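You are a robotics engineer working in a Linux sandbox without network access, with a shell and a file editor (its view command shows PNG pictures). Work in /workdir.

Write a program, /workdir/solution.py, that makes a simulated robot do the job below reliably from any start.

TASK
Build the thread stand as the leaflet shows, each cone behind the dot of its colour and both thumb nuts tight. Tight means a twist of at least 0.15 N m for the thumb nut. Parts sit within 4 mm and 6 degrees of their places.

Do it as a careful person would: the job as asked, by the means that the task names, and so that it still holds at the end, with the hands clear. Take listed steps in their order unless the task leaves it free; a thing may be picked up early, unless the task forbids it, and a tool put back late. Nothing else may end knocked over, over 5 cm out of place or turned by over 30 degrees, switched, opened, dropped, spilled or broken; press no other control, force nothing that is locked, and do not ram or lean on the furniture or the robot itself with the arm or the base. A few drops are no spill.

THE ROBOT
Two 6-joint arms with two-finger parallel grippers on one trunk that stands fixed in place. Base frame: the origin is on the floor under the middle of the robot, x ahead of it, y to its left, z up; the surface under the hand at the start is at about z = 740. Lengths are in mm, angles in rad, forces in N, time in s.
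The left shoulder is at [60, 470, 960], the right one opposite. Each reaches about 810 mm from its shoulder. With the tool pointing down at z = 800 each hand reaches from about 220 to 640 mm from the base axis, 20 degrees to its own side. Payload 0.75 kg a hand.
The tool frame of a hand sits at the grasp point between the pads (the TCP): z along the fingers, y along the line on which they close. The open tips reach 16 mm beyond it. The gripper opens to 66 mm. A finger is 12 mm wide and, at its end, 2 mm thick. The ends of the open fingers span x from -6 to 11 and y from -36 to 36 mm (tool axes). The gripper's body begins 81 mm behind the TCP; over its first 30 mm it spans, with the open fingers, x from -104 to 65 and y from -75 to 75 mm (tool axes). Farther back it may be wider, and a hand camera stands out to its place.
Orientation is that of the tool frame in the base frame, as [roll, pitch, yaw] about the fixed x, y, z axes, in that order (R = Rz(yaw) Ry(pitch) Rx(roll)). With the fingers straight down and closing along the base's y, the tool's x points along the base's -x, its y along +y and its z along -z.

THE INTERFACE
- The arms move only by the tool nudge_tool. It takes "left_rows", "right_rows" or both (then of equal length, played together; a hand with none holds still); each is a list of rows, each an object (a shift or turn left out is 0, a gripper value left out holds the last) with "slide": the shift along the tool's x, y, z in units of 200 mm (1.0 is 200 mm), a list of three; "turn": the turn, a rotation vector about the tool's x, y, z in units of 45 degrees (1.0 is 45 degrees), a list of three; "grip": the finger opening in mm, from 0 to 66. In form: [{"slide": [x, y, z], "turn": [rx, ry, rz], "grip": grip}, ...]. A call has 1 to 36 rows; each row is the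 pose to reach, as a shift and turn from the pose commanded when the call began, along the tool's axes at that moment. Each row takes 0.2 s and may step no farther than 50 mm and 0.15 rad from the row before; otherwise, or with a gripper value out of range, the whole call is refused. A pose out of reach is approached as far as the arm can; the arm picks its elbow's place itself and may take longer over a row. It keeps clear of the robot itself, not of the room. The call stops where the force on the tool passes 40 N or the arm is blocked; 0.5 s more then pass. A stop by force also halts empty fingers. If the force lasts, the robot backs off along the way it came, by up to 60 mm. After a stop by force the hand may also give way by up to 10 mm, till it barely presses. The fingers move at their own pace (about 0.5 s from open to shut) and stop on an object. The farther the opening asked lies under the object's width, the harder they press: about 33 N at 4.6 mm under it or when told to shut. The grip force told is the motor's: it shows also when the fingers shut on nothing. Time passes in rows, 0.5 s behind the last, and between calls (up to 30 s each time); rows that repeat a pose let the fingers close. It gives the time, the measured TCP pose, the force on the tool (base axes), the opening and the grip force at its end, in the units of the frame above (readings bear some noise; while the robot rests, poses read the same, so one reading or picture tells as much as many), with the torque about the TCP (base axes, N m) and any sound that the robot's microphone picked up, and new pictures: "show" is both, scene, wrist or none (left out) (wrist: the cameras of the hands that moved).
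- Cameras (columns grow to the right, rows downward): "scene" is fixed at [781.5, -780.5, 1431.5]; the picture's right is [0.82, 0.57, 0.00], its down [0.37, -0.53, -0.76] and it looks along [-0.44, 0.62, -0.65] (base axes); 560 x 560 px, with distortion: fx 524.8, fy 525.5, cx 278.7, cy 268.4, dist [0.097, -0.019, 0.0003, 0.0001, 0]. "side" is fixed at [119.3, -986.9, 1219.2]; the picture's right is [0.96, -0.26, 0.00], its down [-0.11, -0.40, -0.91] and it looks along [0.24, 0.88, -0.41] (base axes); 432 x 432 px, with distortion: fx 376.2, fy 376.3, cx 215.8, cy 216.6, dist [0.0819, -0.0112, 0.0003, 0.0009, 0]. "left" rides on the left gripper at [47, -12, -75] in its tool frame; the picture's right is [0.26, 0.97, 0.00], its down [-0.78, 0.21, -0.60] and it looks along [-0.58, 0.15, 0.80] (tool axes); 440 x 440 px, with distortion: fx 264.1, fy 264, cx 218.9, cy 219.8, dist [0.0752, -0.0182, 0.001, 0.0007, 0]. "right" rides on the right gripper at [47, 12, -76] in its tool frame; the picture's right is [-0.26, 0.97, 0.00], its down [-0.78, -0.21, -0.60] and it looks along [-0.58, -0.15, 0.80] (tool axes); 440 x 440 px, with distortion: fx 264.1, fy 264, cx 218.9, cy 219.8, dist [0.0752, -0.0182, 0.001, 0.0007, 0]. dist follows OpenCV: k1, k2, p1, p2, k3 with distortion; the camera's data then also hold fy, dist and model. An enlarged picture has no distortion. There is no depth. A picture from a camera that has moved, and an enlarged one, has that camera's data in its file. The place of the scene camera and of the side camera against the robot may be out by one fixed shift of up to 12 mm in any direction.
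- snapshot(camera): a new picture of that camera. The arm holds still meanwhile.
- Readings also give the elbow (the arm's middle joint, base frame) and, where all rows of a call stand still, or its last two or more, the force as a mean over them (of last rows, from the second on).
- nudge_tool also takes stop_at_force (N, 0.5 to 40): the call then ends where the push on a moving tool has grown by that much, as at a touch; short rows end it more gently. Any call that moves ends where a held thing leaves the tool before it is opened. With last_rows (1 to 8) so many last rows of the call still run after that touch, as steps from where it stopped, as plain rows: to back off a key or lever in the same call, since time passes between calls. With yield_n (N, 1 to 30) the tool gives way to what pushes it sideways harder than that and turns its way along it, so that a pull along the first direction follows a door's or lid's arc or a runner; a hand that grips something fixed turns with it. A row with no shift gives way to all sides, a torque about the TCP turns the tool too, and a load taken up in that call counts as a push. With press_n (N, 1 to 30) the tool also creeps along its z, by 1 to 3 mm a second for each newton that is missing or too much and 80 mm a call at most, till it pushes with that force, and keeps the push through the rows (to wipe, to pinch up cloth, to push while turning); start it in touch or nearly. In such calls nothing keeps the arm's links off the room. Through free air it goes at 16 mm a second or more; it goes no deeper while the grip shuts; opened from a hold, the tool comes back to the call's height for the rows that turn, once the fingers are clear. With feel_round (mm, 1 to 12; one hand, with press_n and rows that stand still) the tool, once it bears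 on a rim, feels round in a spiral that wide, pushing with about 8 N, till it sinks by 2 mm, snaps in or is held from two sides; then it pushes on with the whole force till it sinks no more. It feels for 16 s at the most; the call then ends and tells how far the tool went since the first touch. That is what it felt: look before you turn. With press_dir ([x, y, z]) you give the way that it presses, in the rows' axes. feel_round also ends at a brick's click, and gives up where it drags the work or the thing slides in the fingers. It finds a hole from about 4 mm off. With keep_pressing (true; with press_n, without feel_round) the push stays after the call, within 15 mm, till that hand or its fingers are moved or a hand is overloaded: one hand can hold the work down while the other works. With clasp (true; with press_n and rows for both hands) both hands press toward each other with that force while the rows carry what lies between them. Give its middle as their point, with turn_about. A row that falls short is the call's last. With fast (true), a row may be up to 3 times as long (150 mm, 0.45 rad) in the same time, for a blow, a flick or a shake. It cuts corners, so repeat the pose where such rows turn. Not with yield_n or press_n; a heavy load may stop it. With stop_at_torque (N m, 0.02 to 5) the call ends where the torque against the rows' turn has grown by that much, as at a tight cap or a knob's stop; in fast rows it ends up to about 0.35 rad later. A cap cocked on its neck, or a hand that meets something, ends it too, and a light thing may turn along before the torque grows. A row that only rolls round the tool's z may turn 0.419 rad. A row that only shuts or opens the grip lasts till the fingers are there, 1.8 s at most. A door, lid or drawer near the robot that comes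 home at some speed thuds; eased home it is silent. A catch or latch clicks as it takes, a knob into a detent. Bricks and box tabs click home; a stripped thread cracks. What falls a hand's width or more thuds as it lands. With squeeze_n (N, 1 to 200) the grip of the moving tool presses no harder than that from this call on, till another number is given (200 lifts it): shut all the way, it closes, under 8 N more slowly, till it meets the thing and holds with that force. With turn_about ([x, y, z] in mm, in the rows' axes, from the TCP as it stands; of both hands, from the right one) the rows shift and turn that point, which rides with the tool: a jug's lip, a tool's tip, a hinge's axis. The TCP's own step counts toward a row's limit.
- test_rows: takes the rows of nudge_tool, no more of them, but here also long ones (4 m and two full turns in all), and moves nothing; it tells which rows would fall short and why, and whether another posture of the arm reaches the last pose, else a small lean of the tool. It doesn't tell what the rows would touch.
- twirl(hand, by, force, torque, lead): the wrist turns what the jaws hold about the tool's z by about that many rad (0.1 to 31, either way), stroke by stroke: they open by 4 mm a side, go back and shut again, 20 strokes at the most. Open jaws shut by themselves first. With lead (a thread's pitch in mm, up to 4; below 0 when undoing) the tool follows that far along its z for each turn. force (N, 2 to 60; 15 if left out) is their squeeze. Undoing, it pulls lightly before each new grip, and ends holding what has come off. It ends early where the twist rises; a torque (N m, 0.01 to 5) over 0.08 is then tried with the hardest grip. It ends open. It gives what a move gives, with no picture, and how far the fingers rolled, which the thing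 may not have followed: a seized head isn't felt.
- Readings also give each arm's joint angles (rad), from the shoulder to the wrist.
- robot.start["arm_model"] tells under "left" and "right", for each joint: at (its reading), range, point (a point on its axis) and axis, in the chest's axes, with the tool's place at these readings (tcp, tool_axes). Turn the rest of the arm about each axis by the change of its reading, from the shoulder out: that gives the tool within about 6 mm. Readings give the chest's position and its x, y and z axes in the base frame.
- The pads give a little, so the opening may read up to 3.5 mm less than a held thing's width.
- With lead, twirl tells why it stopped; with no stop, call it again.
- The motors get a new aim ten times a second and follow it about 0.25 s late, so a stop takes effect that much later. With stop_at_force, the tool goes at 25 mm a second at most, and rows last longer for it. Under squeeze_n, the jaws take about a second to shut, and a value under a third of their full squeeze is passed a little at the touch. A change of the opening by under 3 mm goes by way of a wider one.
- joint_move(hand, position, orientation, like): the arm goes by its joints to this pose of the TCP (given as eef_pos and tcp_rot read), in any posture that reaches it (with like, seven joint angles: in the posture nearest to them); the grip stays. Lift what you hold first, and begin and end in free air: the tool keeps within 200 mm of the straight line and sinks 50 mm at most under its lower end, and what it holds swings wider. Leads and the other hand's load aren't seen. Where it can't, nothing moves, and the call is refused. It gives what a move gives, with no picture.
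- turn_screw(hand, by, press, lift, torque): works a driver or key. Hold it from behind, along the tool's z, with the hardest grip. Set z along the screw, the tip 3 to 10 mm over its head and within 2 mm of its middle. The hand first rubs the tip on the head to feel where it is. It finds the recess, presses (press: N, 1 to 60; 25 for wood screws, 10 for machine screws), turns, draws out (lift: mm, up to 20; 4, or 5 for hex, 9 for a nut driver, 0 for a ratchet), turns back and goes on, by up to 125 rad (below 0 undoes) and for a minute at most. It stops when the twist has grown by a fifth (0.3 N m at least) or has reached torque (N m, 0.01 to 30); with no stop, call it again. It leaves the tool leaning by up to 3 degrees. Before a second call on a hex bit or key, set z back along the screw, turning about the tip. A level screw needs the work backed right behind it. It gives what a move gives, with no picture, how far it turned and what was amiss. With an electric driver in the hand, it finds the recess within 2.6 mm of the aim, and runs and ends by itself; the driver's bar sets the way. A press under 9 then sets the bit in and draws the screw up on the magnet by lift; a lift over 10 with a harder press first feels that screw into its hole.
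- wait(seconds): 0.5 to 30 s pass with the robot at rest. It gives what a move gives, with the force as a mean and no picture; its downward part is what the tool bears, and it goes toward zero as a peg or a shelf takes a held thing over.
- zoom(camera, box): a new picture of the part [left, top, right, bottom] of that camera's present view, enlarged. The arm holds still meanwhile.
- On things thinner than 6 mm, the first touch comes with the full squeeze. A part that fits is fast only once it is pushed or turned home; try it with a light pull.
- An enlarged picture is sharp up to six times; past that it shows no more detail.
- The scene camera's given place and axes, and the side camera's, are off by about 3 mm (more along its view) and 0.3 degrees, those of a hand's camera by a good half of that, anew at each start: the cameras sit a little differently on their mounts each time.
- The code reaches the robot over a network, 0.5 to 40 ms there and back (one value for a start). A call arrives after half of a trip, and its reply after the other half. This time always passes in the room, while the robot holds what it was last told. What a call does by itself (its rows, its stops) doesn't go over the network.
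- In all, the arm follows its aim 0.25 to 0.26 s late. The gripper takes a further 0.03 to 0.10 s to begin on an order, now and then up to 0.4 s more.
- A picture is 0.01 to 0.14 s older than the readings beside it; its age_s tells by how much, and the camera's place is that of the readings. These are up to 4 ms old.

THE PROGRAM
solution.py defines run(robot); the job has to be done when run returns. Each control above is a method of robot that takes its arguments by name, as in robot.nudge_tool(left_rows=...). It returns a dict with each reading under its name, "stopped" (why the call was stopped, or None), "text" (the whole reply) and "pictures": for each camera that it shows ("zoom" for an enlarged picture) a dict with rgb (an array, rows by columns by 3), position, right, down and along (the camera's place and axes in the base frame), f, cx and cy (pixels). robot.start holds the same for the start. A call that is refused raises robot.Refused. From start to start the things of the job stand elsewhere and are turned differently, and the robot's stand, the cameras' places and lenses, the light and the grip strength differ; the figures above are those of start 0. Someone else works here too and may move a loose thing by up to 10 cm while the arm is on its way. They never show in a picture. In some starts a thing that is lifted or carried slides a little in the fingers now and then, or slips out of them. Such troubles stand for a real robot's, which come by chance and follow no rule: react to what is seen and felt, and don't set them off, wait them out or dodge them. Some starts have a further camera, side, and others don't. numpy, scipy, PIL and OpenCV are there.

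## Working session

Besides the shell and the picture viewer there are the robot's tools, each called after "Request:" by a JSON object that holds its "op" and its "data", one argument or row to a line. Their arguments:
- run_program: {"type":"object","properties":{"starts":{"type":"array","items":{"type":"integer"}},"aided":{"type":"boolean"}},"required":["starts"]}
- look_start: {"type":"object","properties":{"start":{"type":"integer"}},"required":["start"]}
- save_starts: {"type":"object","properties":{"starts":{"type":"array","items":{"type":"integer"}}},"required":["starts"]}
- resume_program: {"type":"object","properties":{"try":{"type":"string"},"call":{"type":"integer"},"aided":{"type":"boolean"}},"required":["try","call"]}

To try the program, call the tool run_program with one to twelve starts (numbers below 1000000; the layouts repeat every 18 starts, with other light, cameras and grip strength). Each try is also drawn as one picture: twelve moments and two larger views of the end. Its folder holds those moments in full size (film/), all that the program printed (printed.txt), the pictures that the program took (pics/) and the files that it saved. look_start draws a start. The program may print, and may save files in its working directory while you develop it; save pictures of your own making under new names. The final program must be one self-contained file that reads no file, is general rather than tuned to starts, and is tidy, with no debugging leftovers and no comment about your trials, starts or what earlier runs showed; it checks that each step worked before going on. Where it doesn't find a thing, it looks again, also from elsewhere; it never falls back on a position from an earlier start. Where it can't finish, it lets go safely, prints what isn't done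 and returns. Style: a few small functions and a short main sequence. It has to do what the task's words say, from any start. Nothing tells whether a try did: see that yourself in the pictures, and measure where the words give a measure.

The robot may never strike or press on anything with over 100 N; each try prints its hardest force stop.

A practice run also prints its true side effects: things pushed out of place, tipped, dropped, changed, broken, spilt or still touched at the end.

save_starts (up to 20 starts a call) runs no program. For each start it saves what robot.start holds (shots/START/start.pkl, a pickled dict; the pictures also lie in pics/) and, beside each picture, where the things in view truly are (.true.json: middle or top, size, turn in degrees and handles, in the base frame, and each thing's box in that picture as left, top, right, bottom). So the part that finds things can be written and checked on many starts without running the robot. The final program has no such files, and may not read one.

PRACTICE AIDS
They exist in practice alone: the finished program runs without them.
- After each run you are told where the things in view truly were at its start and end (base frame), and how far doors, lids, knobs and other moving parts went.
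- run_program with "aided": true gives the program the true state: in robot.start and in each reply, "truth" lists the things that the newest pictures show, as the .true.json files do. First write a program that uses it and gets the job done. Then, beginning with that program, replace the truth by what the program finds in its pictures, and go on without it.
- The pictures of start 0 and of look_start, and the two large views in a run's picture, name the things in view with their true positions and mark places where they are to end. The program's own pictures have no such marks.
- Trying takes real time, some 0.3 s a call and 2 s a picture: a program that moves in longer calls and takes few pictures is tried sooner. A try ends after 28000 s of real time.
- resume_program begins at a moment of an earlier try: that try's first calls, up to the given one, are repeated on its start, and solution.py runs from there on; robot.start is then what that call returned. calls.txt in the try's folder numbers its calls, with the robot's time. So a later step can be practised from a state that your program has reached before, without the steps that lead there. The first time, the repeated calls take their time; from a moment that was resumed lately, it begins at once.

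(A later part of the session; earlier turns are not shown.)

```bash
cd /workdir && cat src/30_models.py src/40_arm.py
```

```text
# ------------------------------------------------------------------- parts

TABLE, PLATE, SPINDLE_TOP, PIN_TOP, SOCKET_TOP, POST_FOOT = 740.0, 16.0, 101.0, 36.0, 45.6, 16.0
TRAY_FLOOR, TRAY_RIM, LEAFLET_SLOPE = 6.0, 12.0, radians(55)
SPINDLES = [(x, 11.0) for x in (109.5, 36.5, -36.5, -109.5)]
SOCKETS = [(160.0, 11.0), (-160.0, 11.0)]
PIN, DOT_ROW, PITCH = (0.0, -37.0), -40.0, 1.0
BASE_SOLIDS = ([(*at, 4, PLATE, 4, SPINDLE_TOP) for at in SPINDLES] + [(*PIN, 2.6, PLATE, 2.6, PIN_TOP)]
               + [(*at, 15, PLATE, 15, SOCKET_TOP) for at in SOCKETS])
HUES = {'red': 357, 'yellow': 44, 'green': 132, 'blue': 228}


def box(pose, half_x, half_y, low, high, corner=0.0):
    """A body with rounded upright edges: its middle's pose, its half sizes and the rounding."""
    return pose @ up((low + high) / 2), np.array([half_x, half_y, (high - low) / 2]), corner


def corners(body, margin=0.0):
    pose, half, corner = body
    ring = arc((0, 0, 0), 1.03, 0, 12)[:, :2]
    ring = np.sign(ring) * (half[:2] - corner) + ring * (corner + margin)
    return put(pose, [(*xy, side * (half[2] + margin)) for xy in ring for side in (1, -1)])


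def block_outline(eye, half_x, half_y, low, high, spacing):
    top, foot = (rectangle((0, 0, z), half_x, half_y, 0, spacing, 1.0) for z in (high, low))
    edges = [top[facing(top, eye) | (eye[2] > high)], foot[facing(foot, eye)]]
    for i, j in itertools.product((1, -1), repeat=2):
        if i * eye[0] > half_x or j * eye[1] > half_y:
            edges.append(line((i * half_x, j * half_y, low), (i * half_x, j * half_y, high), 0, int(high - low) // 6))
    return np.vstack(edges)


def grips(height, leans, depth=10.0):
    """Tool poses that take a part at a height on its axis, so far beyond the TCP."""
    return up(height) @ pointing(0, radians(leans)) @ up(-depth)


class Round:
    """A kind of turned part. It is made of frustums (r0, z0, r1, z1) and shows circles (radius, z, shade),
    the top face's two first; all but the first may have ribs (number, share of the radius). Tone is the
    range of the top face's brightness against the ground, width what the fingers span at the grip's height."""
    turns = spin(2, radians(np.arange(0, 360, 15)))

    def __init__(self, name, solids, rings, tone, width, grip, ribs=(0, 0)):
        self.name, self.rings, self.tone, self.width, self.ribs = name, rings, tone, width, ribs
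        self.grips = grips(grip, [0, -10, 10, -20, 20, -30, 30, -40, 40, -50, 50, -60])
        self.height, self.radius = solids[-1][3], max(solid[0] for solid in solids)
        self.solids = np.array([(0, 0, *solid) for solid in solids], float)
        self.solids[:, 2::2] *= 1 - 2 * ribs[1]
        self.spheres, self.bodies = [], []
        for r0, z0, r1, z1 in solids:
            cuts = np.linspace((r0, z0), (r1, z1), 2 + int(r0 - r1) // 2)
            for (radius, low), (_, high) in zip(cuts, cuts[1:]):
                self.bodies.append(box(np.eye(4), radius, radius, low, high, radius))
                self.spheres.append((0, 0, high, radius))

    def outline(self, eye, relief=1):
        edges = [arc((0, 0, z), radius, shade) for radius, z, shade in self.rings]
        if self.ribs[0]:
            edges[1:] = [ribbed(radius, z, self.ribs[0], relief * self.ribs[1]) for radius, z, _ in self.rings[1:]]
        else:
            edges += [flanks(solid, eye, 0, int(solid[5] - solid[3]) // 4) for solid in self.solids]
        return unhidden(np.vstack(edges), eye, self.solids)


class Post:
    name, height, radius, width, ribs = 'post', 220.0, 8.5, 12.0, (0, 0)
    bodies = [box(np.eye(4), 6, 6, 0, 200), box(np.eye(4), 3, 3, 200, 220, 3)]
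    spheres = [(0, 0, z, 10) for z in range(5, 200, 15)]
    turns = spin(2, radians([0, 90, 180, 270]))
    grips = np.vstack([grips(180, [0, -7, 7, 14, -14]), grips(102, [-75, -90, 75, -60, 60])])

    @staticmethod
    def outline(eye):
        stud = (0, 0, 2.95, 200, 2.95, 218.8)
        edges = [block_outline(eye, 5.9, 5.9, 0.2, 199.75, 1.0), flanks(stud, eye, 0, 10),
                 arc((0, 0, 200), 2.95, 0, 16), arc((0, 0, 220), 1.8, 0, 16)]
        return unhidden(np.vstack(edges), eye, [stud])


class PostFoot:
    name, height, radius, ribs = 'post foot', 25.0, 8.5, (0, 0)

    @staticmethod
    def outline(eye):
        edges = block_outline(eye, 5.9, 5.9, 0.2, 26, 0.7)
        return edges[edges[:, 2] < 25]


class Bar:
    name, height, radius, width, ribs = 'guide bar', 8.0, 172.0, 22.0, (0, 0)
    bodies = [box(np.eye(4), 172, 11, 0, 8)]
    spheres = [(x, 0, 4, 13) for x in range(-165, 166, 15)]
    turns = spin(2, radians([0, 180]))
    grips = np.vstack([shift([-140, 0, 4]) @ spin(0, radians(roll)) @ grips(0, [25, 35, 15, 45])
                       for roll in (0, 6, -6, 12, -12, 20, -20)])

    @staticmethod
    def outline(eye):
        edges = [block_outline(eye, 172, 11, 0, 8, 4)] + [arc((x, 0, 8), 4, 0, 24) for x, _ in SOCKETS]
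        return np.vstack(edges + [arc((x, 0, 8), 7.25, 0, 20) for x, _ in SPINDLES])


class Socket:
    name, height, radius, width, ribs = 'socket', SOCKET_TOP, 15.0, 22.0, (0, 0)
    turns, grips = Post.turns, grips(34, [0, -15, 15, -30, 30, -45, 45])

    @staticmethod
    def outline(eye):
        mouth = rectangle((0, 0, SOCKET_TOP - 0.5), 6.6, 6.6, -1, 1, 1.5)
        return np.vstack([block_outline(eye, 10.9, 10.9, PLATE, SOCKET_TOP - 0.3, 1.5), mouth])


BOBBIN = Round('bobbin', [(10.5, 0, 10.5, 1), (9.5, 1, 9.5, 10.2), (10.5, 10.2, 10.5, 11)],
               [(3.1, 11, -1), (10.5, 11, 0), (10.5, 10.2, 0), (10.5, 1, 0)], (0.85, 9), 21, 9)
NUT = Round('thumb nut', [(8, 0, 8, 5), (12, 5, 12, 15)], [(3.3, 15, -1), (11.85, 15.2, 0), (12.1, 5.2, -1)],
            (0, 0.85), 24.5, 10.5, (24, 0.022))
DISH = Round('dish', [(34.5, 0, 34.5, 6), (9, 6, 9, 18)], [(4.5, 18, -1), (9, 18, 0), (34.6, 6, 0), (32, 6, -1)],
             (0, 1.25), 18, 11.5)
HOLDER = Round('holder', [(23, 0, 17.5, 40)], [(5.1, 40, -1), (17.1, 37.8, 1), (22.2, 0.2, 0)],
               (1.25, 9), 39, 24, (8, 0.042))
CONE = Round('cone', [(29.5, 0, 29.5, 7), (29.6, 7, 22.1, 97), (14.6, 97, 13.7, 112)],
             [(11, 112, -1), (13.65, 112, 1), (14.95, 103, 1), (22.15, 97, 0), (29.8, 7, 0)], (1.1, 9), 47, 80)
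STUD = Round('stud', [(2.95, 0, 2.95, 12)], [(2.05, 12, 0)], None, 6, 6)
POST, FOOT, BAR, SOCKET = Post(), PostFoot(), Bar(), Socket()


@dataclass(eq=False)
class Part:
    kind: object
    pose: np.ndarray
    colour: str = None
    seated: bool = False
    home: np.ndarray = None     # where it was last picked up

    @property
    def bodies(self):
        return [(self.pose @ pose, half, corner) for pose, half, corner in self.kind.bodies]

    @property
    def top(self):
        return put(self.pose, [0, 0, self.kind.height])


def base_outline(eye):
    rim = rectangle((0, 0, 0), 177, 55, 1, 7, 14.4)
    rim[:, 2] = np.where(facing(rim, eye), PLATE - 11.8, PLATE - 1.1)
    edges = [rim] + [arc((x, DOT_ROW, PLATE + 0.2), 7.25, -1, 20) for x, _ in SPINDLES]
    edges += [flanks((x, y, 3.95, PLATE + 4, 3.95, SPINDLE_TOP - 5), eye, 0, 10) for x, y in SPINDLES]
    edges += [rectangle((x, y, SOCKET_TOP), 6.4, 6.4, -1, 3, 1.5) for x, y in SOCKETS]
    return unhidden(np.vstack(edges), eye, BASE_SOLIDS)


def colour_at(view, points):
    """Median colour of those points that are in view, or None."""
    pixels = view.project(points)
    shown = view.shows(pixels)
    return np.median(view.sample(pixels)[shown], 0) if shown.mean() > 0.3 else None


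def colour_name(rgb):
    if rgb is None or np.ptp(rgb) < 0.25 * rgb.max():
        return None
    hue = cv2.cvtColor(np.float32([[rgb]]), cv2.COLOR_RGB2HSV)[0, 0, 0]
    return min(HUES, key=lambda name: abs((hue - HUES[name] + 180) % 360 - 180))


def dot_colours(view, base):
    white = colour_at(view, put(base, line((-150, -20, PLATE), (150, -20, PLATE), 0, 30)[:, :3]))
    dots = [colour_at(view, put(base, arc((x, DOT_ROW, PLATE), 3, 0, 8)[:, :3])) for x, _ in SPINDLES]
    return [None if dot is None or white is None else colour_name(dot / white) for dot in dots]


def greenness(image):
    return (2 * image[..., 1] - image[..., 0] - image[..., 2]) / (image.sum(-1) + 10)


def find_base(view, cargo, last):
    """The base in a wide view: a pale plate on the green mat, which may bear bodies given by their corners."""
    corner = np.array([200, -350, TABLE + PLATE])
    image, seen = view.plan(corner, (450, 800), 4)
    pose = best_rectangle((2 * pale(image) - 1) * seen, corner, 4, [(0, 0, 177, 55, 3), (0, 0, 197, 75, -2)])
    matches = []
    for start in (pose, pose @ spin(2, pi), last):
        for slack, reaches in (([20, 20, 20, 4, 4, 4], [20, 14, 9]), ([8, 8, 8, 2, 2, 2], [9, 5, 3, 2])):
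            match = fit(view.without([put(start, body) for body in cargo]), base_outline, start, slack, reaches)
            start = match.pose
        matches.append(match)
    return max(matches, key=lambda match: match.count)


def wooden(image):
    red, green, blue = image.transpose(2, 0, 1)
    return (red > 1.15 * green) & (green > 1.22 * blue) & (green < 2.2 * blue)


def pale(image):
    return (greenness(image) < 0.07) & (image.mean(2) > 0.5 * np.percentile(image, 97))


def pink(image):
    red, green, blue = image.transpose(2, 0, 1)
    return (red > 1.3 * green) & (blue > 0.97 * green) & (red < 2.2 * green)


def find_pattern(views, test, corner, size, step, patches):
    """The pose at which weighted patches best cover what passes a colour test."""
    plans = [view.plan(corner, size, step) for view in views]
    feature = sum(test(image) * seen for image, seen in plans) / np.maximum(sum(seen for _, seen in plans), 1)
    return best_rectangle(feature, corner, step, patches)


def best_fit(views, shape, pose, slack, reaches):
    return max((fit(view, shape, pose, slack, reaches) for view in views), key=lambda match: match.count)


def find_tray(views, side):
    corner = (170, 340 * SIDES[side] - 300, TABLE + TRAY_RIM)
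    patches = [(0, 0, 123, 165, -0.3), (0, 0, 118, 160, 1.3), (0, 0, 112, 154, -1.3), (0, 0, 107, 149, 0.3)]
    pose = find_pattern(views, wooden, corner, (560, 600), 2, patches) @ up(-TRAY_RIM)
    rims = np.vstack([rectangle((0, 0, TRAY_RIM), 118, 160, 1, 8), rectangle((0, 0, TRAY_RIM), 113, 155, -1, 8)])
    return best_fit(views, lambda eye: rims, pose, [3, 3, 0.01, 0.01, 0.01, 1], [3, 2, 2]).pose


def find_wall(views):
    """The frame of the mat's left edge, with x towards the mat."""
    return find_pattern(views, lambda image: greenness(image) > 0.1, (300, 450, TABLE), (450, 500), 5,
                        [(20, 0, 20, 150, 1), (-40, 0, 40, 150, -1)])


def find_leaflet(views):
    """The frame of the leaning sheet's middle."""
    patches = [(0, 0, 210, 40, 2), (0, -12, 235, 52, -1)]
    pose = find_pattern(views, pale, (500, -400, TABLE + 10), (350, 900), 5, patches)
    pose = pose @ shift([0, -40, 0]) @ spin(0, LEAFLET_SLOPE) @ shift([0, 148.5, 0])
    sheet = rectangle((0, 0, 0), 210, 148.5, 1, 10)
    return best_fit(views, lambda eye: sheet, pose, [10, 10, 10, 0.3, 2, 2], [14, 9, 5, 3]).pose


def find_bar(views):
    patches = [(x, 0, size, size, weight) for x, _ in SPINDLES for size, weight in ((7, 1.3), (14, -0.3))]
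    pose = find_pattern(views, pink, (170, -350, TABLE + 28), (450, 800), 2.5, patches)
    return best_fit(views, BAR.outline, pose @ up(-8), [4, 4, 2, 0.1, 0.1, 2], [7, 5, 3, 2])


def fit_part(view, kind, pose, slack, reaches, frame=np.eye(4)):
    """Fits a part; one with ribs first without them, and then from several turns."""
    starts = [pose]
    if kind.ribs[0]:
        smooth = fit(view, lambda eye: kind.outline(eye, 0), pose, [*slack[:5], 0.01], reaches[:1] * 3, frame).pose
        starts, reaches = [pose, *(smooth @ spin(2, np.arange(3) * 2 * pi / 3 / kind.ribs[0]))], reaches[-3:]
    return max((fit(view, kind.outline, start, slack, reaches, frame) for start in starts), key=lambda match: match.count)


def seek_part(view, kind, pose, slack, yaw):
    """Fits a part from where it should be and from the likeliest poses ever farther off; slack is turned by yaw."""
    edges = projected(view, kind.outline, pose)[0]
    if len(edges) < 8:
        return Match(pose)
    middle = edges[:, :3].mean(0) * [kind is BAR, 0, 1]
    frame, blur = shift(middle) @ spin(2, yaw), max(1.5, slack[0] * view.scale(put(pose, middle)) / 9)
    best, random = fit_part(view, kind, pose, slack, [4, 3, 3], frame), np.random.default_rng(0)
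    for size, reaches in zip((1, 0.6, 1, 2, 2, 3, 3, 3), itertools.cycle(([14, 10, 6, 4, 3], [6, 4, 3, 3]))):
        start = pose
        for span in (size, size / 3):
            steps = random.uniform(-span, span, (600, 6)) * np.r_[slack[:3], radians(slack[3:])] * [1, 1, 2, 1, 2, 0]
            start = best_of(view, kind.outline, varied(start, np.vstack([np.zeros(6), steps]), frame),
                            max(1.2, blur * span ** 0.7))
        match = fit_part(view, kind, start, slack, reaches, frame)
        best = match if match.count > (1 + 0.08 * size) * best.count else best
        if best.share > 0.9 - 0.15 * min(size, 2):
            break
    return best


def looks_right(view, kind, pose):
    """Whether the top face has this kind's brightness and no colour."""
    face = colour_at(view, put(pose, arc((0, 0, kind.height), (kind.rings[0][0] + kind.rings[1][0]) / 2, 0)[:, :3]))
    ground = colour_at(view, put(pose, arc((0, 0, 0), kind.radius + 14, 0)[:, :3]))
    if face is None or ground is None:
        return False
    return kind.tone[0] < face.sum() / (ground.sum() + 1) < kind.tone[1] and np.ptp(face) < 0.33 * face.max()


def find_round(view, kind, corner, size):
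    """Upright parts of a kind in a level rectangle of the table."""
    step = min(kind.rings[1][0] / 8, (kind.rings[1][0] - kind.rings[0][0]) / 2.6)
    corner = np.array([*corner, TABLE + 3 + kind.height])
    image, seen = view.plan(corner, size, step)
    if not seen.any():
        return []
    left, top, width, height = cv2.boundingRect(seen.astype(np.uint8))
    window = np.s_[top:top + height, left:left + width]
    response = ring_response(image[window], seen[window], [(radius / step, shade) for radius, _, shade in kind.rings[:2]])
    peaks = np.argwhere((response > 0.52) & (response == cv2.dilate(response, np.ones((15, 15)))))
    matches = []
    for row, column in sorted(peaks, key=lambda peak: -response[tuple(peak)])[:10]:
        pose = shift(corner + [step * (left + column), step * (top + row), -kind.height])
        match = fit_part(view, kind, pose, [3, 3, 3, 0.01, 0.01, 5], [4, 3, 2])
        if match.share * response[row, column] > 0.46 and match.count > 28 and looks_right(view, kind, match.pose):
            matches.append(match)
    return matches


# --------------------------------------------------------------------- arm

SAG = radians([0, 0.135, 0.11, 0.5, 0.4, 0])                # per N m of weight
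FRICTION = radians([0.14, 0.1, 0.12, 0.24, 0.3, 0.25])      # how far a joint trails its aim
LOAD_FRICTION = radians([0, 0.09, 0.1, 0.1, 0.1, 0])        # more of that per N m
BACKLASH = radians([0.02, 0.01, 0.04, 0.05, 0.05, 0.07])
OPEN = 66.0
FINGER_SPHERES = [(4.5, 1, 15, 1.2), (6.5, 3, 6, 2.3), (9, 5.7, -5, 3.3), (11, 9, -16, 5), (13, 12, -28, 7),
                  (17, 17, -43, 10), (12, 17, -60, 11)]
HAND_SPHERES = [(0, y, -90, 21) for y in range(-57, 58, 19)] + [
    (15, 0, -94, 22), (-15, 0, -94, 22), (54, 14, -86, 15), (54, -14, -86, 15), (40, 0, -108, 20),
    (-80, 0, -120, 36), (-50, 0, -128, 28), (0, 0, -135, 38), (0, 0, -168, 38)]


def hand_spheres(gap):
    return HAND_SPHERES + [(x * across, (gap / 2 + y) * side, z, radius) for x, y, z, radius in FINGER_SPHERES
                           for across in (-1, 0, 1) for side in (1, -1)]


class Arm:
    """One arm. Its joint angles are the readings plus the calibrated offsets."""

    def __init__(self, robot, side):
        self.robot, self.side = robot, side
        self.errors = np.zeros(14)      # joint offsets, camera mount, flex of shoulder and elbow
        self.reading, self.play, self.way = None, np.zeros(6), np.zeros(6)
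        self.trim = np.zeros((2, 6))    # learnt additions to sag and friction
        self.load = self.hold = None    # the part in the fingers and its pose in the tool's frame
        self.note(robot.start)
        self.aim = self.read_pose
        self.start_view = View(robot.start['pictures'][side])
        self.mount = inv(self.read_pose) @ self.start_view.pose

    def note(self, reply):
        self.reply = reply
        self.gap = reply[self.side + '_finger_gap']
        self.read_pose = shift(reply[self.side + '_eef_pos'])
        self.read_pose[:3, :3] = Rotation.from_euler('xyz', reply[self.side + '_tcp_rot']).as_matrix()
        before, self.reading = self.reading, inverse(self.side, self.read_pose)
        if reply['stopped']:
            self.aim = forward(self.side, self.reading - SAG * weight_torque(self.reading))
        if before is not None:
            self.play = np.clip(self.play + before - self.reading, -BACKLASH, BACKLASH)
        if self.load:
            self.load.pose = self.tool @ self.hold

    def settle(self):
        """Makes the present pose the commanded one."""
        self.aim = forward(self.side, self.reading - SAG * weight_torque(self.reading))
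        angles = Rotation.from_matrix(self.aim[:3, :3]).as_euler('xyz')
        self.note(self.robot.joint_move(hand=self.side, position=self.aim[:3, 3].tolist(), orientation=angles.tolist(),
                                        like=list(self.reply[self.side + '_joint angles'])))
        self.trim[0] = 0

    def leeway(self, q):
        """How far each joint is from its nearer limit."""
        low, high = JOINT_LIMITS + self.errors[:6]
        return np.minimum(q - low, high - q)

    def nearest(self, tools):
        """Joint angles for tool poses, cut to the joints' limits."""
        return inverse(self.side, tools).clip(*(JOINT_LIMITS + self.errors[:6]))

    def offsets(self, q, errors=None):
        errors = self.errors if errors is None else errors
        return errors[:6] + weight_torque(q) * np.r_[0, errors[12:], 0, 0, 0]

    @property
    def q(self):
        return self.reading + self.play + self.offsets(self.reading)

    @property
    def tool(self):
        return forward(self.side, self.q)

    def camera(self, joints, errors):
        return forward(self.side, joints + self.offsets(joints, errors)) @ self.mount @ twist(errors[6:12])

    def look(self, part, margin):
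        """A picture enlarged to a part and so many mm around it."""
        whole = self.start_view
        whole.pose = self.camera(self.reading + self.play, self.errors)
        edges, pixels, _ = projected(whole, part.kind.outline, part.pose)
        if len(edges) < 8:
            return self.picture()
        margin *= whole.scale(put(part.pose, edges[:, :3].mean(0)))
        half = np.clip((np.ptp(pixels, axis=0).max() / 2 + margin) / whole.size, 1 / 12, 1 / 2)
        middle = np.clip((pixels.min(0) + pixels.max(0)) / 2 / whole.size, half, 1 - half)
        return self.picture(np.r_[middle - half, middle + half])

    def picture(self, box=(0, 0, 1, 1)):
        """A picture from this hand, with the fingers masked out."""
        box = np.multiply(box, self.start_view.size).round().tolist()
        view = View(self.robot.zoom(camera=self.side, box=box)['pictures']['zoom'])
        view.joints = self.reading + self.play
        view.pose = self.camera(view.joints, self.errors)
        pad = self.gap / 2 + (1.2 if self.load else 0)
        finger = np.array([(side * x, pad + y, z) for side in (1, -1) for x, y, z in
                           [(8, -1.5, 18.5), (8, 4, 18.5), (28, 5, -42), (28, 29, -42), (20, 7, -70), (20, 29, -70)]])
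        return view.without([put(self.tool, finger * [1, side, 1]) for side in (1, -1)])

    def spheres(self, q, gap, loaded):
        """Centres and radii of spheres that fill the hand, its load and the forearm."""
        hand = hand_spheres(gap)
        if self.load and loaded:
            hand += [(*put(self.hold, sphere[:3]), sphere[3]) for sphere in self.load.kind.spheres]
        hand = np.array(hand)
        _, wrist, tool = links(self.side, q)
        forearm = put(wrist, [(0, 0, -z) for z in range(0, 250, 50)])
        return np.concatenate([put(tool, hand[:, :3]), forearm], -2), np.r_[hand[:, 3], [38] * 5]

    @property
    def bodies(self):
        return [box(shift(centre), r, r, -r, r, r) for centre, r in zip(*self.spheres(self.q, self.gap, False))]

    def lengths(self, path):
        """How many plain rows each stretch of a joint path takes."""
        steps = np.linspace([self.q, *path[:-1]], path, 9)
        poses = forward(self.side, steps)
        moves = untwist((inv(poses[:-1]) @ poses[1:]).reshape(-1, 4, 4)).reshape(8, -1, 2, 3)
        return np.maximum(8 * (norm(moves, axis=-1) / [45, 0.14]).max((0, 2)), abs(steps[-1] - steps[0]).max(1) / 0.2)

    def aims(self, path, counts):
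        """Poses to command so that the soft joints follow a path; the last comes twice."""
        steps = np.vstack([np.linspace(a, b, count + 1)[1:] for a, b, count in zip([self.q, *path], path, counts)])
        steps, ways = np.vstack([steps, steps[-1]]), [np.zeros(6)]
        for change in np.diff([self.q, *steps], axis=0):
            ways.append(np.clip(ways[-1] + change / radians(0.08), -1, 1))
        ways, self.way, torque = np.array(ways[1:]), ways[-1], weight_torque(steps)
        lead = ways * (FRICTION + LOAD_FRICTION * abs(torque) + self.trim[1]) - SAG * torque + self.trim[0]
        return forward(self.side, steps - self.offsets(steps) + ways * BACKLASH + lead)

    def learn(self, goal):
        """Trims the allowance for sag and friction by where the joints came to rest."""
        miss = np.clip(goal - self.q, -0.015, 0.015) * (abs(self.way) > 0.9)
        self.trim = np.clip(self.trim + [0.4 * miss, 0.2 * miss * self.way], -0.03, 0.03)

    def rows(self, aims, grip=None):
        """Rows for nudge_tool that lead through these poses."""
        steps = untwist(inv(self.aim) @ aims)
        self.aim = aims[-1]
        return [{'slide': (step[:3] / 200).tolist(), 'turn': (step[3:] / (pi / 4)).tolist(),
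                 **({} if grip is None else {'grip': float(grip)})} for step in steps]


def send(aims, grip=None, **options):
    """Commands one or both arms through poses."""
    arm, poses = next(iter(aims.items()))
    for first in range(0, len(poses), 36):
        rows = {arm.side + '_rows': arm.rows(aims[arm][first:first + 36], grip) for arm in aims}
        reply = arm.robot.nudge_tool(**rows, **options)
        for arm in aims:
            arm.note(reply)
        if reply['stopped'] and 'stop_at_torque' not in options:
            raise Trouble(reply['stopped'])


def set_fingers(arms, grip):
    send({arm: arm.aim[None] for arm in arms}, grip)


def roll(arm, angle, **options):
    """Screws the tool on about its own axis, and gives the twist against it at the end in N m."""
    angles = np.r_[np.linspace(0, angle, 2 + int(angle / 0.4))[1:], angle, angle]
    send({arm: arm.aim @ spin(2, angles) @ up(PITCH * angles / 2 / pi)}, **options)
    return -arm.read_pose[:3, 2] @ arm.reply[arm.side + '_torque']


def follow(paths, grip=None, pace=2.0, free=True):
    """Leads one or both arms along joint paths, in step."""
    counts = (np.max([arm.lengths(path) for arm, path in paths.items()], 0) / pace).astype(int) + 1
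    send({arm: arm.aims(path, counts) for arm, path in paths.items()}, grip, fast=True)
    if free:
        for arm, path in paths.items():
            arm.learn(path[-1])


def glide(tools, grip=None, pace=0.5, free=True):
    """Takes one or both tools straight to poses."""
    paths = {arm: inverse(arm.side, between(arm.tool, tool)) for arm, tool in tools.items()}
    count = min(len(path) for path in paths.values())
    follow({arm: path[-count:] for arm, path in paths.items()}, grip, pace, free)


def steer(tools, tolerance, grip=None, point=(0, 0, 10)):
    """Glides and corrects until a point of the first tool is within a tolerance along x, y and z."""
    arm, tool = next(iter(tools.items()))
    tool, trim = forward(arm.side, inverse(arm.side, tool)), arm.trim
    for _ in range(6):
        glide(tools, grip)
        miss = put(tool, point) - put(arm.tool, point)
        log('steer', miss)
        if norm(miss / tolerance) < 1:
            return
    arm.trim = trim
```

```bash
cd /workdir && cat src/50_world.py src/60_plan.py; cat tmp/tr.sh tmp/sub.py
```

```text
# ------------------------------------------------------------------- bench

ERROR_SPREAD = np.r_[radians([2, 2, 2, 2.5, 2.5, 2.5]), 2, 2, 2, radians([0.25] * 3), radians([0.03, 0.05])]
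SIGHT_SPREAD = np.r_[0.3, 0.3, 0.3, radians([0.07] * 3)]


class Bench:
    """What is known of the robot's errors and of the things on the table."""

    def __init__(self, robot):
        self.robot = robot
        self.arms = [Arm(robot, side) for side in SIDES]
        self.place = np.zeros(3)        # x, y and heading of the base
        self.doubt = np.diag(np.r_[ERROR_SPREAD, ERROR_SPREAD, 100, 100, 1] ** 2)
        self.colours, self.parts, self.fixtures, self.trays = [], [], [], []
        self.reserved = []              # room where nothing is to be set down

    @property
    def base(self):
        return shift([*self.place[:2], TABLE]) @ spin(2, self.place[2])

    @property
    def loose(self):
        """The turned parts that stand on the table."""
        return [part for part in self.parts if isinstance(part.kind, Round) and not part.seated]

    def other(self, arm):
        return self.arms[1 - self.arms.index(arm)]

    def calibrate(self, arm, view, match, moved=0.0):
        """Kalman update of an arm's errors and the base's place from one sighting of the base."""
        seen = inv(view.pose) @ match.pose
        carry = np.kron(np.eye(2), seen[:3, :3])
        carry[:3, 3:] = np.cross(seen[:3, 3], seen[:3, :3], axis=0)
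        noise = carry @ inv(match.information) @ carry.T + np.diag(SIGHT_SPREAD ** 2)
        own = np.r_[14 * self.arms.index(arm) + np.arange(14), 28:31]
        self.doubt += np.diag(np.r_[0.005 * ERROR_SPREAD, 0.005 * ERROR_SPREAD, moved, moved, moved / 150] ** 2)

        def miss(x):
            base = shift([*x[14:16], TABLE]) @ spin(2, x[16])
            return untwist(inv(arm.camera(view.joints, x[:14])) @ base @ inv(seen))

        state = before = np.r_[self.arms[0].errors, self.arms[1].errors, self.place]
        slopes = np.zeros((6, len(state)))
        for _ in range(3):
            now = miss(state[own])
            slopes[:, own] = np.transpose([miss(state[own] + step) - now for step in 1e-5 * np.eye(17)]) / 1e-5
            gain = self.doubt @ slopes.T @ inv(slopes @ self.doubt @ slopes.T + noise)
            state = before - gain @ (now - slopes @ (state - before))
        self.doubt -= gain @ slopes @ self.doubt
        self.doubt = (self.doubt + self.doubt.T) / 2
        former = self.base
        self.arms[0].errors, self.arms[1].errors, self.place = np.split(state, [14, 28])
        for part in self.parts:
            part.pose = self.base @ inv(former) @ part.pose if part.seated else part.pose
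        view.pose = arm.camera(view.joints, arm.errors)

    def bodies(self, ignored=None):
        """All that a hand must keep clear of."""
        bodies = [box(np.eye(4), 2000, 2000, 0, TABLE), box(np.eye(4), 182, 650, 0, 835),
                  box(self.base, 177, 55, 0, PLATE, 14), *self.fixtures]
        bodies += [box(self.base @ shift([x, y, 0]), min(r, 11), min(r, 11), low, high, 2.5)
                   for x, y, r, low, _, high in BASE_SOLIDS]
        skipped = [ignored] + [arm.load for arm in self.arms]
        return bodies + [body for part in self.parts if part not in skipped for body in part.bodies]

    def floor(self, pose):
        """The height of what a loose part stands on."""
        for frame, half, height in [(self.base, (177, 55), PLATE)] + [(t, (115, 157), TRAY_FLOOR) for t in self.trays]:
            if (abs((inv(frame) @ pose)[:2, 3]) < half).all():
                return TABLE + height
        return TABLE

    def masked(self, view, wanted=None):
        """A view without the parts that may hide the wanted part, or the base."""
        near = [part for part in self.parts if wanted is None or part.top[2] > wanted.pose[2, 3] + 5
                and apart(shift(part.top), view.pose) < apart(shift(wanted.top), view.pose) - 8]
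        return view.without([corners(body, 2) for part in near for body in part.bodies])

    def sight_base(self, arm, moved=1.0):
        """Improves the calibration and the base's place; false if the base is plainly not where it was."""
        view = self.masked(arm.picture())
        match = fit(view, base_outline, self.base, [8, 8, 8, 2, 2, 2], [14, 9, 5, 3, 2])
        log('base', arm.side, match.share, match.count, untwist(inv(self.base) @ match.pose) * [1, 1, 1, 57, 57, 57], view=view if self.parts else None, shape=base_outline, pose=match.pose)
        if match.share > 0.65 and match.count > 45:
            self.calibrate(arm, view, match, moved)
        return match.share > 0.45 or match.count <= 40 * match.share

    def note_fixtures(self, views):
        self.trays = [find_tray(views, side) for side in SIDES]
        rack, sheet = self.trays[0] @ shift([0, 118, 0]), find_leaflet(views)
        self.leaflet = box(sheet, 215, 153, -6, 4)
        prop = shift([*sheet[:2, 3], TABLE]) @ spin(2, heading(sheet)) @ shift([0, 60, 0])
        self.fixtures = [box(rack, 75, 18, 0, 36), box(find_wall(views) @ shift([-200, 0, 0]), 205, 900, 0, 900),
                         self.leaflet, box(prop, 190, 70, 0, 120)]
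        self.fixtures += [box(self.trays[0] @ shift([x, 60, 0]), 2.3, 2.3, 0, 14, 2.3) for x in (-70, 0, 70)]
        for tray, side in itertools.product(self.trays, (1, -1)):
            self.fixtures += [box(tray @ shift([115.5 * side, 0, 0]), 2.5, 160, 0, TRAY_RIM),
                              box(tray @ shift([0, 157.5 * side, 0]), 118, 2.5, 0, TRAY_RIM)]
        self.parts += [Part(POST, rack @ shift([x, 0, TRAY_FLOOR])) for x in (50, -50)]

    def note_bar(self, views):
        match = find_bar(views)
        log('bar', match.share, match.count, match.pose[:3, 3])
        if match.share > 0.4 and not any(part.kind is BAR and part.seated for part in self.parts):
            self.parts = [part for part in self.parts if part.kind is not BAR] + [Part(BAR, match.pose)]
            self.fixtures.append(box(up(TABLE - match.pose[2, 3]) @ match.pose, 182, 34, 0, TRAY_RIM))

    def note_round_parts(self, views):
        """Replaces the loose turned parts by those that these views show."""
        self.parts = [part for part in self.parts if part not in self.loose]
        sockets = [box(self.base @ shift([*at, 0]), 11, 11, PLATE, SOCKET_TOP) for at in SOCKETS]
        views = [view.without([corners(body, 2) for body in sockets + [self.leaflet]]) for view in views]
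        for kind in (CONE, DISH, HOLDER, NUT, BOBBIN):
            found = [(match, view) for view in views
                     for match in find_round(self.masked(view), kind, (170, -700), (700, 1400))]
            for match, view in sorted(found, key=lambda pair: -pair[0].count * pair[0].share):
                pose = lowered(view, kind, match.pose, self.floor(match.pose))
                if distances(pose[None, :3, 3] + [0, 0, 4], [b for p in self.parts for b in p.bodies]).min() > 6:
                    self.parts.append(Part(kind, pose, cone_colour(view, pose) if kind is CONE else None))


def lowered(view, kind, pose, floor):
    """A sighted pose moved along the line of sight until it stands on a floor."""
    sight = put(pose, [0, 0, kind.height]) - view.pose[:3, 3]
    return shift(sight * (floor - pose[2, 3]) / sight[2]) @ pose


def cone_colour(view, pose):
    return colour_name(colour_at(view, put(pose, arc((0, 0, 97), 19, 0)[:, :3])))


def distances(points, bodies):
    """From each point to each body; negative inside."""
    poses, halves, rounding = (np.array(column, np.float32) for column in zip(*bodies))
    frames = inv(poses)
    x, y, z = (abs(np.float32(points) @ frames[:, i, :3].T + frames[:, i, 3]) - halves[:, i] for i in range(3))

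    def joined(a, b):
        return np.hypot(a.clip(0), b.clip(0)) + np.maximum(a, b).clip(None, 0)

    return joined(joined(x + rounding, y + rounding) - rounding, z)


# ---------------------------------------------------------------- planning

STANDOFF, NUT_REACH = 50.0, 546.0


def clearances(arm, q, gap, bodies, loaded=False):
    """From each of the arm's spheres to each body near them, for any number of postures."""
    centres, radii = arm.spheres(q, gap, loaded)
    some = centres.reshape(-1, len(radii), 3)[:, ::7].reshape(-1, 3)
    near = distances(np.unique((some / 40).round() * 40, axis=0), bodies).min(0)
    return distances(centres, [body for body, far in zip(bodies, near) if far < max(near.min(), 0) + 150]) - radii[:, None]


def cost_of(arm, tools, gap, bodies):
    """How awkward each tool pose is; infinite where it is out of reach or blocked. Plans leave a reserve."""
    q, reserve = inverse(arm.side, tools), bool(arm.load)
    cost, ok = np.full(q.shape[:-1], np.inf), arm.leeway(q).min(-1) > -0.05 * reserve
    if ok.any():
        room = clearances(arm, q[ok], gap, bodies).min(-2)
        strain = 30 * ((0.25 - arm.leeway(q[ok])).clip(0) ** 2).sum(-1) + 0.1 * abs(q[ok][:, 5])
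        cost[ok] = np.where(room.min(-1) > -3 * reserve, ((10 - room).clip(0) ** 2).sum(-1) / 10 + strain, np.inf)
    return cost


def visit_cost(arm, tools, kind, lift, bodies):
    """The cost of coming to tool poses with open fingers and of lifting from them, or the reverse."""
    gap = opening(kind)
    return (cost_of(arm, tools, gap, bodies) + cost_of(arm, tools @ up(-STANDOFF / 2), gap, bodies) / 2
            + cost_of(arm, tools @ up(-STANDOFF), OPEN, bodies) / 2 + cost_of(arm, up(lift) @ tools, gap, bodies) / 2)


def opening(kind):
    return kind.width + 11


def travel(bench, arm, goal, grip=None):
    """Moves an arm to a posture, rising as high as it must to keep clear of things."""
    bodies = bench.bodies() + bench.other(arm).bodies
    gap, ends, options = max(arm.gap, grip or 0), forward(arm.side, [arm.q, goal]), []
    for lifts in sorted(itertools.product((0, 50, 100, 150, 200, 300), repeat=2), key=sum):
        rise, fall = (arm.nearest(up(np.arange(50, lift + 1, 50)) @ end) for lift, end in zip(lifts, ends))
        path = [*rise, *fall[::-1], goal]
        steps = np.vstack([np.linspace(a, b, 3 + int(abs(b - a).max() / 0.05)) for a, b in zip([arm.q, *path], path)])
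        room = clearances(arm, steps, gap, bodies, True)
        options.append((room[room < np.minimum(room[0], room[-1]) - 2].min(initial=99), path))
        if options[-1][0] > 30:
            break
    room, path = max(options, key=lambda option: option[0] - len(option[1]) / 10)
    if room < 0:
        raise Trouble('there is no free way for the %s arm' % arm.side)
    follow({arm: path}, grip, 0.6 if room < 20 else 1.2 if arm.load else 1.8)


def posture(arm, x, y, z, yaw, lean):
    """Joint angles for a pose of the left hand, or its mirror image for the right; in degrees."""
    side = SIDES[arm.side]
    return inverse(arm.side, shift([x, side * y, z]) @ pointing(radians(-side * yaw), radians(lean)))


def park(bench, arm):
    rest = posture(arm, 270, 450, 1060, 0, 0)
    if abs(arm.q - rest).max() > 0.1:
        travel(bench, arm, rest)


def call_up(bench, arm):
    """Clears the table for one arm."""
    if not bench.other(arm).load:
        park(bench, bench.other(arm))


@dataclass
class Seat:
    """Where a part belongs: its pose on the base, and how far above that it meets its pin or socket."""
    kind: object
    place: np.ndarray
    depth: float
    colour: str = None
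    part: Part = None

    @property
    def grips(self):
        return self.kind.grips[:5 if self.kind is POST else 8]


def best_carry(bench, part, start, end, depth, grips):
    """The cheapest (cost, arm, grip in the part's frame) to take a part from one pose to another."""
    bodies, options = bench.bodies(part), []
    choices = part.kind.turns[:, None] @ grips
    for arm in bench.arms:
        cost = visit_cost(arm, start @ choices, part.kind, 45, bodies)
        if np.isfinite(cost).any():
            cost += visit_cost(arm, end @ choices, part.kind, depth + 20, bodies).min(0) + 0.1 * np.arange(len(grips)) ** 2
        best = np.unravel_index(cost.argmin(), cost.shape)
        options.append((cost[best], arm, choices[best]))
    return min(options, key=lambda option: option[0])


def best_turn(bench, arm, pose, depth):
    """The cheapest (cost, turn of the part) to put a part at a pose as it is held."""
    kind = arm.load.kind
    cost = visit_cost(arm, up(3) @ pose @ kind.turns @ inv(arm.hold), kind, depth + 10, bench.bodies())
    return cost.min(), kind.turns[cost.argmin()]


def best_relay(bench, part, seat):
    """The cheapest (cost, arm, grip) to take a part to a spot from where it can go on to its seat, if it has one."""
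    options = [(np.inf, None, None)]
    for spot in free_spots(bench, part):
        cost, arm, grip = best_carry(bench, part, part.pose, spot, 30, part.kind.grips)
        options.append((cost + (cost < np.inf and onward_cost(bench, part, spot, seat)), arm, grip))
    return min(options, key=lambda option: option[0])


def onward_cost(bench, part, spot, seat):
    return 2 * best_carry(bench, part, spot, bench.base @ seat.place, seat.depth, seat.grips)[0] if seat else 0


def best_handover(bench, part, seat):
    """Giver, its grip, the taker's grip and the part's pose for passing a part from hand to hand."""
    bodies, kind = bench.bodies(part), part.kind
    giver = min(bench.arms, key=lambda arm: 0 if arm.load else norm(shoulder(arm.side) - part.top))
    taker, choices = bench.other(giver), kind.turns[:, None] @ kind.grips
    if giver.load:
        misfit = norm((giver.hold @ choices)[..., :3, :3] - np.eye(3), axis=(2, 3))
        fetch = np.where(misfit == misfit.min(), 0, np.inf)
    else:
        fetch = visit_cost(giver, part.pose @ choices, kind, 45, bodies)
    bring = visit_cost(taker, bench.base @ seat.place @ choices, kind, seat.depth + 20, bodies)
    bring[:], bring[:, len(seat.grips):] = bring.min(0), np.inf
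    middles = shift([(x, y, 900) for x in (300, 360, 420) for y in (-60, 0, 60)])
    meetings, options = (middles[:, None] @ Round.turns[::2]).reshape(-1, 4, 4), [(np.inf,)]
    gives, takes = ([(choice, cost + visit_cost(arm, meetings @ choice, kind, 0, bodies))
                     for choice, cost in zip(choices[costs < np.inf], costs[costs < np.inf])]
                    for arm, costs in ((giver, fetch), (taker, bring)))
    hand = np.array(hand_spheres(opening(kind)))
    for (give, first), (take, second) in itertools.product(gives, takes):
        spans = norm(put(give, hand[:, :3])[:, None] - put(take, hand[:, :3]), axis=2)
        room = (spans - hand[:, 3] - hand[:, 3:]).min()
        if room > 8:
            options.append(((first + second).min() - min(room, 30) / 5, give, take, meetings[(first + second).argmin()]))
    cost, *plan = min(options, key=lambda option: option[0])
    if np.isinf(cost):
        raise Trouble('the %s cannot be passed from hand to hand' % kind.name)
    return giver, *plan


def best_slide(bench):
    """The shortest free shift of the base after which an upright hand reaches each nut."""
    slides = np.array([(x, y, 0) for x in range(-150, 1, 5) for y in range(-150, 151, 5)])
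    sockets = put(shift(slides) @ bench.base, [(*at, 0) for at in SOCKETS])
    reach = np.min([norm((sockets - shoulder(side))[..., :2], axis=2) for side in SIDES], 0).max(1)
    rim = put(bench.base, rectangle((0, 0, 10), 177, 55, 0, 10, 14)[:, :3])
    cost = norm(slides, axis=1) + 10 * (reach - NUT_REACH + 8 * slides.any(1)).clip(0)
    for slide in slides[np.argsort(cost)]:
        if not slide.any() or distances(np.vstack(np.linspace(rim, rim + slide, 9)[1:]), bench.fixtures).min() > 3:
            return slide


def free_spots(bench, part):
    """Poses where a part could stand in between, those that both arms reach well first."""
    spots = shift([(x, y, 0) for x in range(250, 600, 12) for y in range(-264, 265, 24)])
    spots[:, 2, 3] = [bench.floor(spot) for spot in spots]
    brim = shift(arc((0, 0, 0), min(part.kind.radius, 20), 0, 6)[:, :3])
    level = [all(bench.floor(point) == spot[2, 3] for point in spot @ brim) for spot in spots]
    bodies = bench.bodies(part) + bench.reserved
    upright = [box(pose, *half[:2], -900, 900, corner) if slant(pose) < 0.1 else (pose, half, corner)
               for pose, half, corner in bodies]
    tall = np.array([corners(body)[:, 2].max() for body in bodies]) > spots[:, 2, 3:] + 2
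    room = np.where(tall, distances(spots[:, :3, 3], upright), np.inf).min(1) - part.kind.radius
    cost = np.hypot(spots[:, 0, 3] - 60, abs(spots[:, 1, 3]) + 470) - 3 * room.clip(None, 30)
    chosen = []
    for i in np.argsort(cost):
        if level[i] and room[i] > 8 and all(apart(spots[i], other) > 40 for other in chosen):
            chosen.append(spots[i])
    return chosen[:10]


#!/bin/bash
# tr.sh run [n context lines] [max troubles]: first troubles of each start
for d in /workdir/runs/$1*; do echo "## $(basename $d) $(grep -c TROUBLE $d/out.txt) troubles"; grep -v -e ' steer ' $d/out.txt | grep -m ${3:-1} -B ${2:-3} -e TROUBLE -e FAIL -e CRASH | sed 's/@persist>//' | cut -c1-170; done
def sub(f,a,b):
    f='/workdir/'+f; s=open(f).read(); assert s.count(a)==1,(f,a[:60],s.count(a)); open(f,'w').write(s.replace(a,b))
def cut(f,a,b,new):
    f='/workdir/'+f; s=open(f).read(); i=s.index(a); j=s.index(b,i+1) if b else len(s); open(f,'w').write(s[:i]+new+s[j:])
G,M,A,W,P,S,N=['src/%s.py'%n for n in('10_geom','30_models','40_arm','50_world','60_plan','70_skills','80_main')]; V='src/20_vision.py'
```

```bash
cd /workdir && for s in 48 49 55; do echo "#### $s"; awk '/=== seat guide bar/{f=1} f' runs/026_start$s/out.txt | sed 's/@persist>//' | cut -c1-175 | head -48; done
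```

```text
#### 48
637 630s === seat guide bar [ 0. 11. 216.]
637 630s plan right 2 5.58
638 632s plan left 0 3.54
641 637s measure guide bar right 0.83 233 [-3.6 -2.7 -0.1] 0.31
642 639s steer [-1.2 -1.3 -1.6]
643 639s measure guide bar right 0.84 221 [ 0.3 1. -0.1] 0.45
645 641s steer [-0.4 0.5 0.6]
646 641s measure guide bar left 0.82 205 [3.7 2.2 0.7] 0.44
647 642s steer [-0.5 -0.4 -0.4]
648 642s measure guide bar left 0.82 208 [-0.9 0.2 -1. ] 0.20
650 645s steer [ 1. -0.6 1.3]
651 646s steer [ 1.1 0.3 -0.9]
652 647s gap 21.40 21.40
653 647s measure guide bar right 0.81 194 [ 0.1 0.3 -0.2] 0.64
653 647s hold [-133.8 0.7 50.1] [-14.8 0.3] 21.40
654 647s measure guide bar left 0.83 199 [-0.3 -0.2 -0.8] 0.52
654 647s hold [-123.5 0.5 75.4] [-24.6 -0.5] 21.40
656 649s measure guide bar right 0.84 179 [ 0.6 -2.9 -25.5] 10.44
656 649s hold [-124.6 -0.2 74.1] [-24.3 0.6] 21.40
657 649s measure guide bar left 0.42 22 [ -0.6 -0.9 -14.8] 2.12
657 649s hold [-118.1 0.1 89.2] [-26.1 -0.4] 0.00
658 651s TROUBLE stopped in row 1 (left hand): the held thing left the tool; the commanded pose is now the measured one fit_bar>lift_bar>glide>follow>send
664 658s measure guide bar right 0.18 45 [ -2.5 8.6 -15.5] 2.37
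664 658s TROUBLE the guide bar is not in the fingers as it should be fit_bar>check_hold
670 663s measure guide bar right 0.18 43 [-5.3 5.5 -4.9] 5.93
670 663s TROUBLE the guide bar is not in the fingers as it should be fit_bar>check_hold
676 668s measure guide bar right 0.16 43 [4.7 3.4 0.4] 4.55
676 668s TROUBLE the guide bar is not in the fingers as it should be fit_bar>check_hold
682 674s measure guide bar right 0.36 64 [ 11.9 -2.4 -19.3] 14.42
682 674s TROUBLE the guide bar is not in the fingers as it should be fit_bar>check_hold
682 674s FAIL the guide bar is not in the fingers as it should be
689 686s steer [ 0.8 -0.2 1. ]
694 695s END @
#### 49
662 634s === seat guide bar [ 0. 11. 216.]
662 634s plan right 0 1.35
663 636s plan left 0 1.59
666 641s measure guide bar right 0.82 207 [ 0.3 0.2 -1.7] 0.80
667 643s steer [-0.4 -1.4 -0.6]
668 643s measure guide bar right 0.85 237 [ 0.1 -0.7 -1.7] 1.86
670 645s steer [-3.2 -2.4 -2.9]
671 646s steer [ 0.6 -0. 0.2]
672 646s measure guide bar left 0.83 207 [-0.1 1.8 1.8] 1.36
673 647s steer [ 1.6 -0.6 0.4]
674 647s measure guide bar left 0.85 236 [-0.5 0.3 -1.2] 1.98
676 650s steer [-0.4 -1.6 -0.8]
677 651s steer [ 0.4 -0.2 -0.2]
678 652s gap 21.40 21.40
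679 652s measure guide bar right 0.84 204 [-0.3 -0.1 0.1] 1.56
679 652s hold [-126.3 -0.6 71.7] [-23.9 -0.4] 21.40
680 652s measure guide bar left 0.81 203 [-0.5 -0.1 -0.4] 1.77
680 652s hold [-124.9 -0.6 73.1] [-24.1 0.4] 21.40
682 654s measure guide bar right 0.74 189 [-0.7 0.4 0.4] 1.53
682 654s hold [-126.8 0.1 71.4] [-23.6 -0.1] 21.40
683 654s measure guide bar left 0.78 191 [ 0. -0.6 -0.2] 2.90
683 654s hold [-125.4 -0.6 73.6] [-24. -0.7] 21.40
686 660s measure guide bar right 0.72 179 [ 0.2 -0.4 -0.5] 1.47
686 660s hold [-126.3 -0.2 71.7] [-23.9 -0.2] 21.40
687 660s measure guide bar left 0.77 185 [ 0. 0.4 -1.5] 1.20
687 660s hold [-124.4 -0.5 74.7] [-24.7 0.3] 21.30
688 660s measure post right 0.71 73 [-0.6 -4. 0. ] 0.14
689 660s measure post left 0.61 52 [ 1. -1.9 0.1] 1.11
690 663s steer [1.7 0.3 1.2]
691 664s steer [-0.1 -0.2 -1.1]
692 665s engage [ -0.1 -0.4 -10.6] -4.40 -4.40 0.80
693 666s steer [-0.3 -0.1 0.7]
694 667s steer [-1.3 1. -2.6]
695 668s steer [-1.3 1.2 -2.5]
696 669s steer [-0.5 0.5 -2.3]
697 670s steer [-0.6 0.9 -2.1]
698 671s steer [-0. 0.5 -2.2]
699 672s engage [ 5. -0.4 4.9] -0.50 4.60 25.20
701 674s measure guide bar right 0.81 198 [0. 0.2 0.8] 0.88
701 674s hold [-126.8 -0.2 71. ] [-23.6 0.6] 21.30
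702 674s measure guide bar left 0.79 193 [-0.5 0.1 -2. ] 0.60
702 674s hold [-123.4 -1. 76.4] [-25.5 -0.5] 21.30
703 674s measure post right 0.81 81 [-0.5 0.5 0. ] 0.07
704 674s measure post left 0.63 59 [ 0.8 -1.1 -0.1] 0.96
705 676s steer [-0.1 0.3 4.5]
706 677s steer [-0.1 0. 2.2]
707 678s steer [1.3 0. 0.8]
708 679s steer [-0.2 -0.1 -0.3]
#### 55
662 682s === seat guide bar [ 0. 11. 216.]
662 682s plan right 2 5.79
663 685s plan left 0 3.50
666 690s measure guide bar right 0.82 218 [-1.9 -6.2 -1.4] 1.22
667 691s steer [1.5 0.4 4.1]
668 692s steer [-2.5 -2.3 -5.5]
669 693s steer [ 1.3 0.2 -0.1]
670 693s measure guide bar right 0.85 243 [0.7 1.8 0.9] 2.61
672 695s steer [ 1.1 -1. 2.2]
673 696s steer [-0.8 -0.9 -0. ]
674 696s measure guide bar left 0.83 214 [1.6 3.5 1.8] 0.62
675 698s steer [ 0.8 -0. 1.5]
676 698s measure guide bar left 0.84 239 [-0.5 0.8 -2.2] 1.38
678 700s steer [-3.2 0.1 -1.6]
679 701s steer [-1.7 0.1 -0.3]
680 702s steer [ 1.1 0. -0.4]
681 703s gap 21.70 21.30
682 703s measure guide bar right 0.82 210 [ 0.5 -0. 0.1] 3.38
682 703s hold [-133.6 1.8 51.5] [-15. 0.8] 21.70
683 703s measure guide bar left 0.83 206 [-0.1 0. 0. ] 1.16
683 703s hold [-124.2 0.6 73.6] [-24.4 -0.4] 21.30
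685 705s measure guide bar right 0.79 203 [0.2 0.7 0.1] 3.40
685 705s hold [-134.3 1.7 51.6] [-14.6 0.6] 21.70
686 705s measure guide bar left 0.82 198 [ 0. 0.1 -0.2] 0.91
686 705s hold [-124.1 0.7 73.7] [-24.5 -0. ] 21.30
689 713s measure guide bar right 0.72 176 [ 3.3 -0.9 0.6] 0.77
689 713s hold [-134.3 -1.7 51. ] [-14.5 0.4] 21.30
690 713s measure guide bar left 0.78 198 [-2. 0.3 -1.6] 1.31
690 713s hold [-123.5 -1.3 75.2] [-25. 0.9] 21.30
691 713s measure post right 0.85 101 [-0.1 0.9 0. ] 0.63
692 713s measure post left 0.64 59 [-3.1 0.9 -0.1] 0.18
693 716s steer [-1.2 2.7 -0.3]
694 716s steer [-0.2 0. 1. ]
695 717s steer [0.1 0.6 2.5]
696 719s engage [ 0.2 -0.1 -11. ] 1.90 0.80 3.20
697 720s steer [-1. -1.9 0.5]
698 721s steer [-0.5 -0.9 -0.7]
699 722s steer [-0.9 0.2 -2.5]
700 723s steer [-0.5 -0.2 -0.9]
701 724s engage [ 1.4 3.2 -10.8] 2.50 0.90 3.70
702 725s down 6.39 -9.40 -10.80 1.20
703 725s measure guide bar right 0.75 169 [-2.2 0.3 -3.5] 0.57
703 725s hold [-133.2 0.5 54.3] [-16. 0.3] 21.30
704 725s measure guide bar left 0.73 162 [ 0.5 -0.1 -0.8] 0.39
704 725s hold [-123.2 -0.9 75.9] [-25.4 1.4] 21.30
704 725s home 0.89 3.34
707 729s measure guide bar right 0.71 186 [-0.8 -2.1 0.5] 0.55
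708 729s measure guide bar left 0.80 210 [ 0.8 -0. 0.1] 1.55
```

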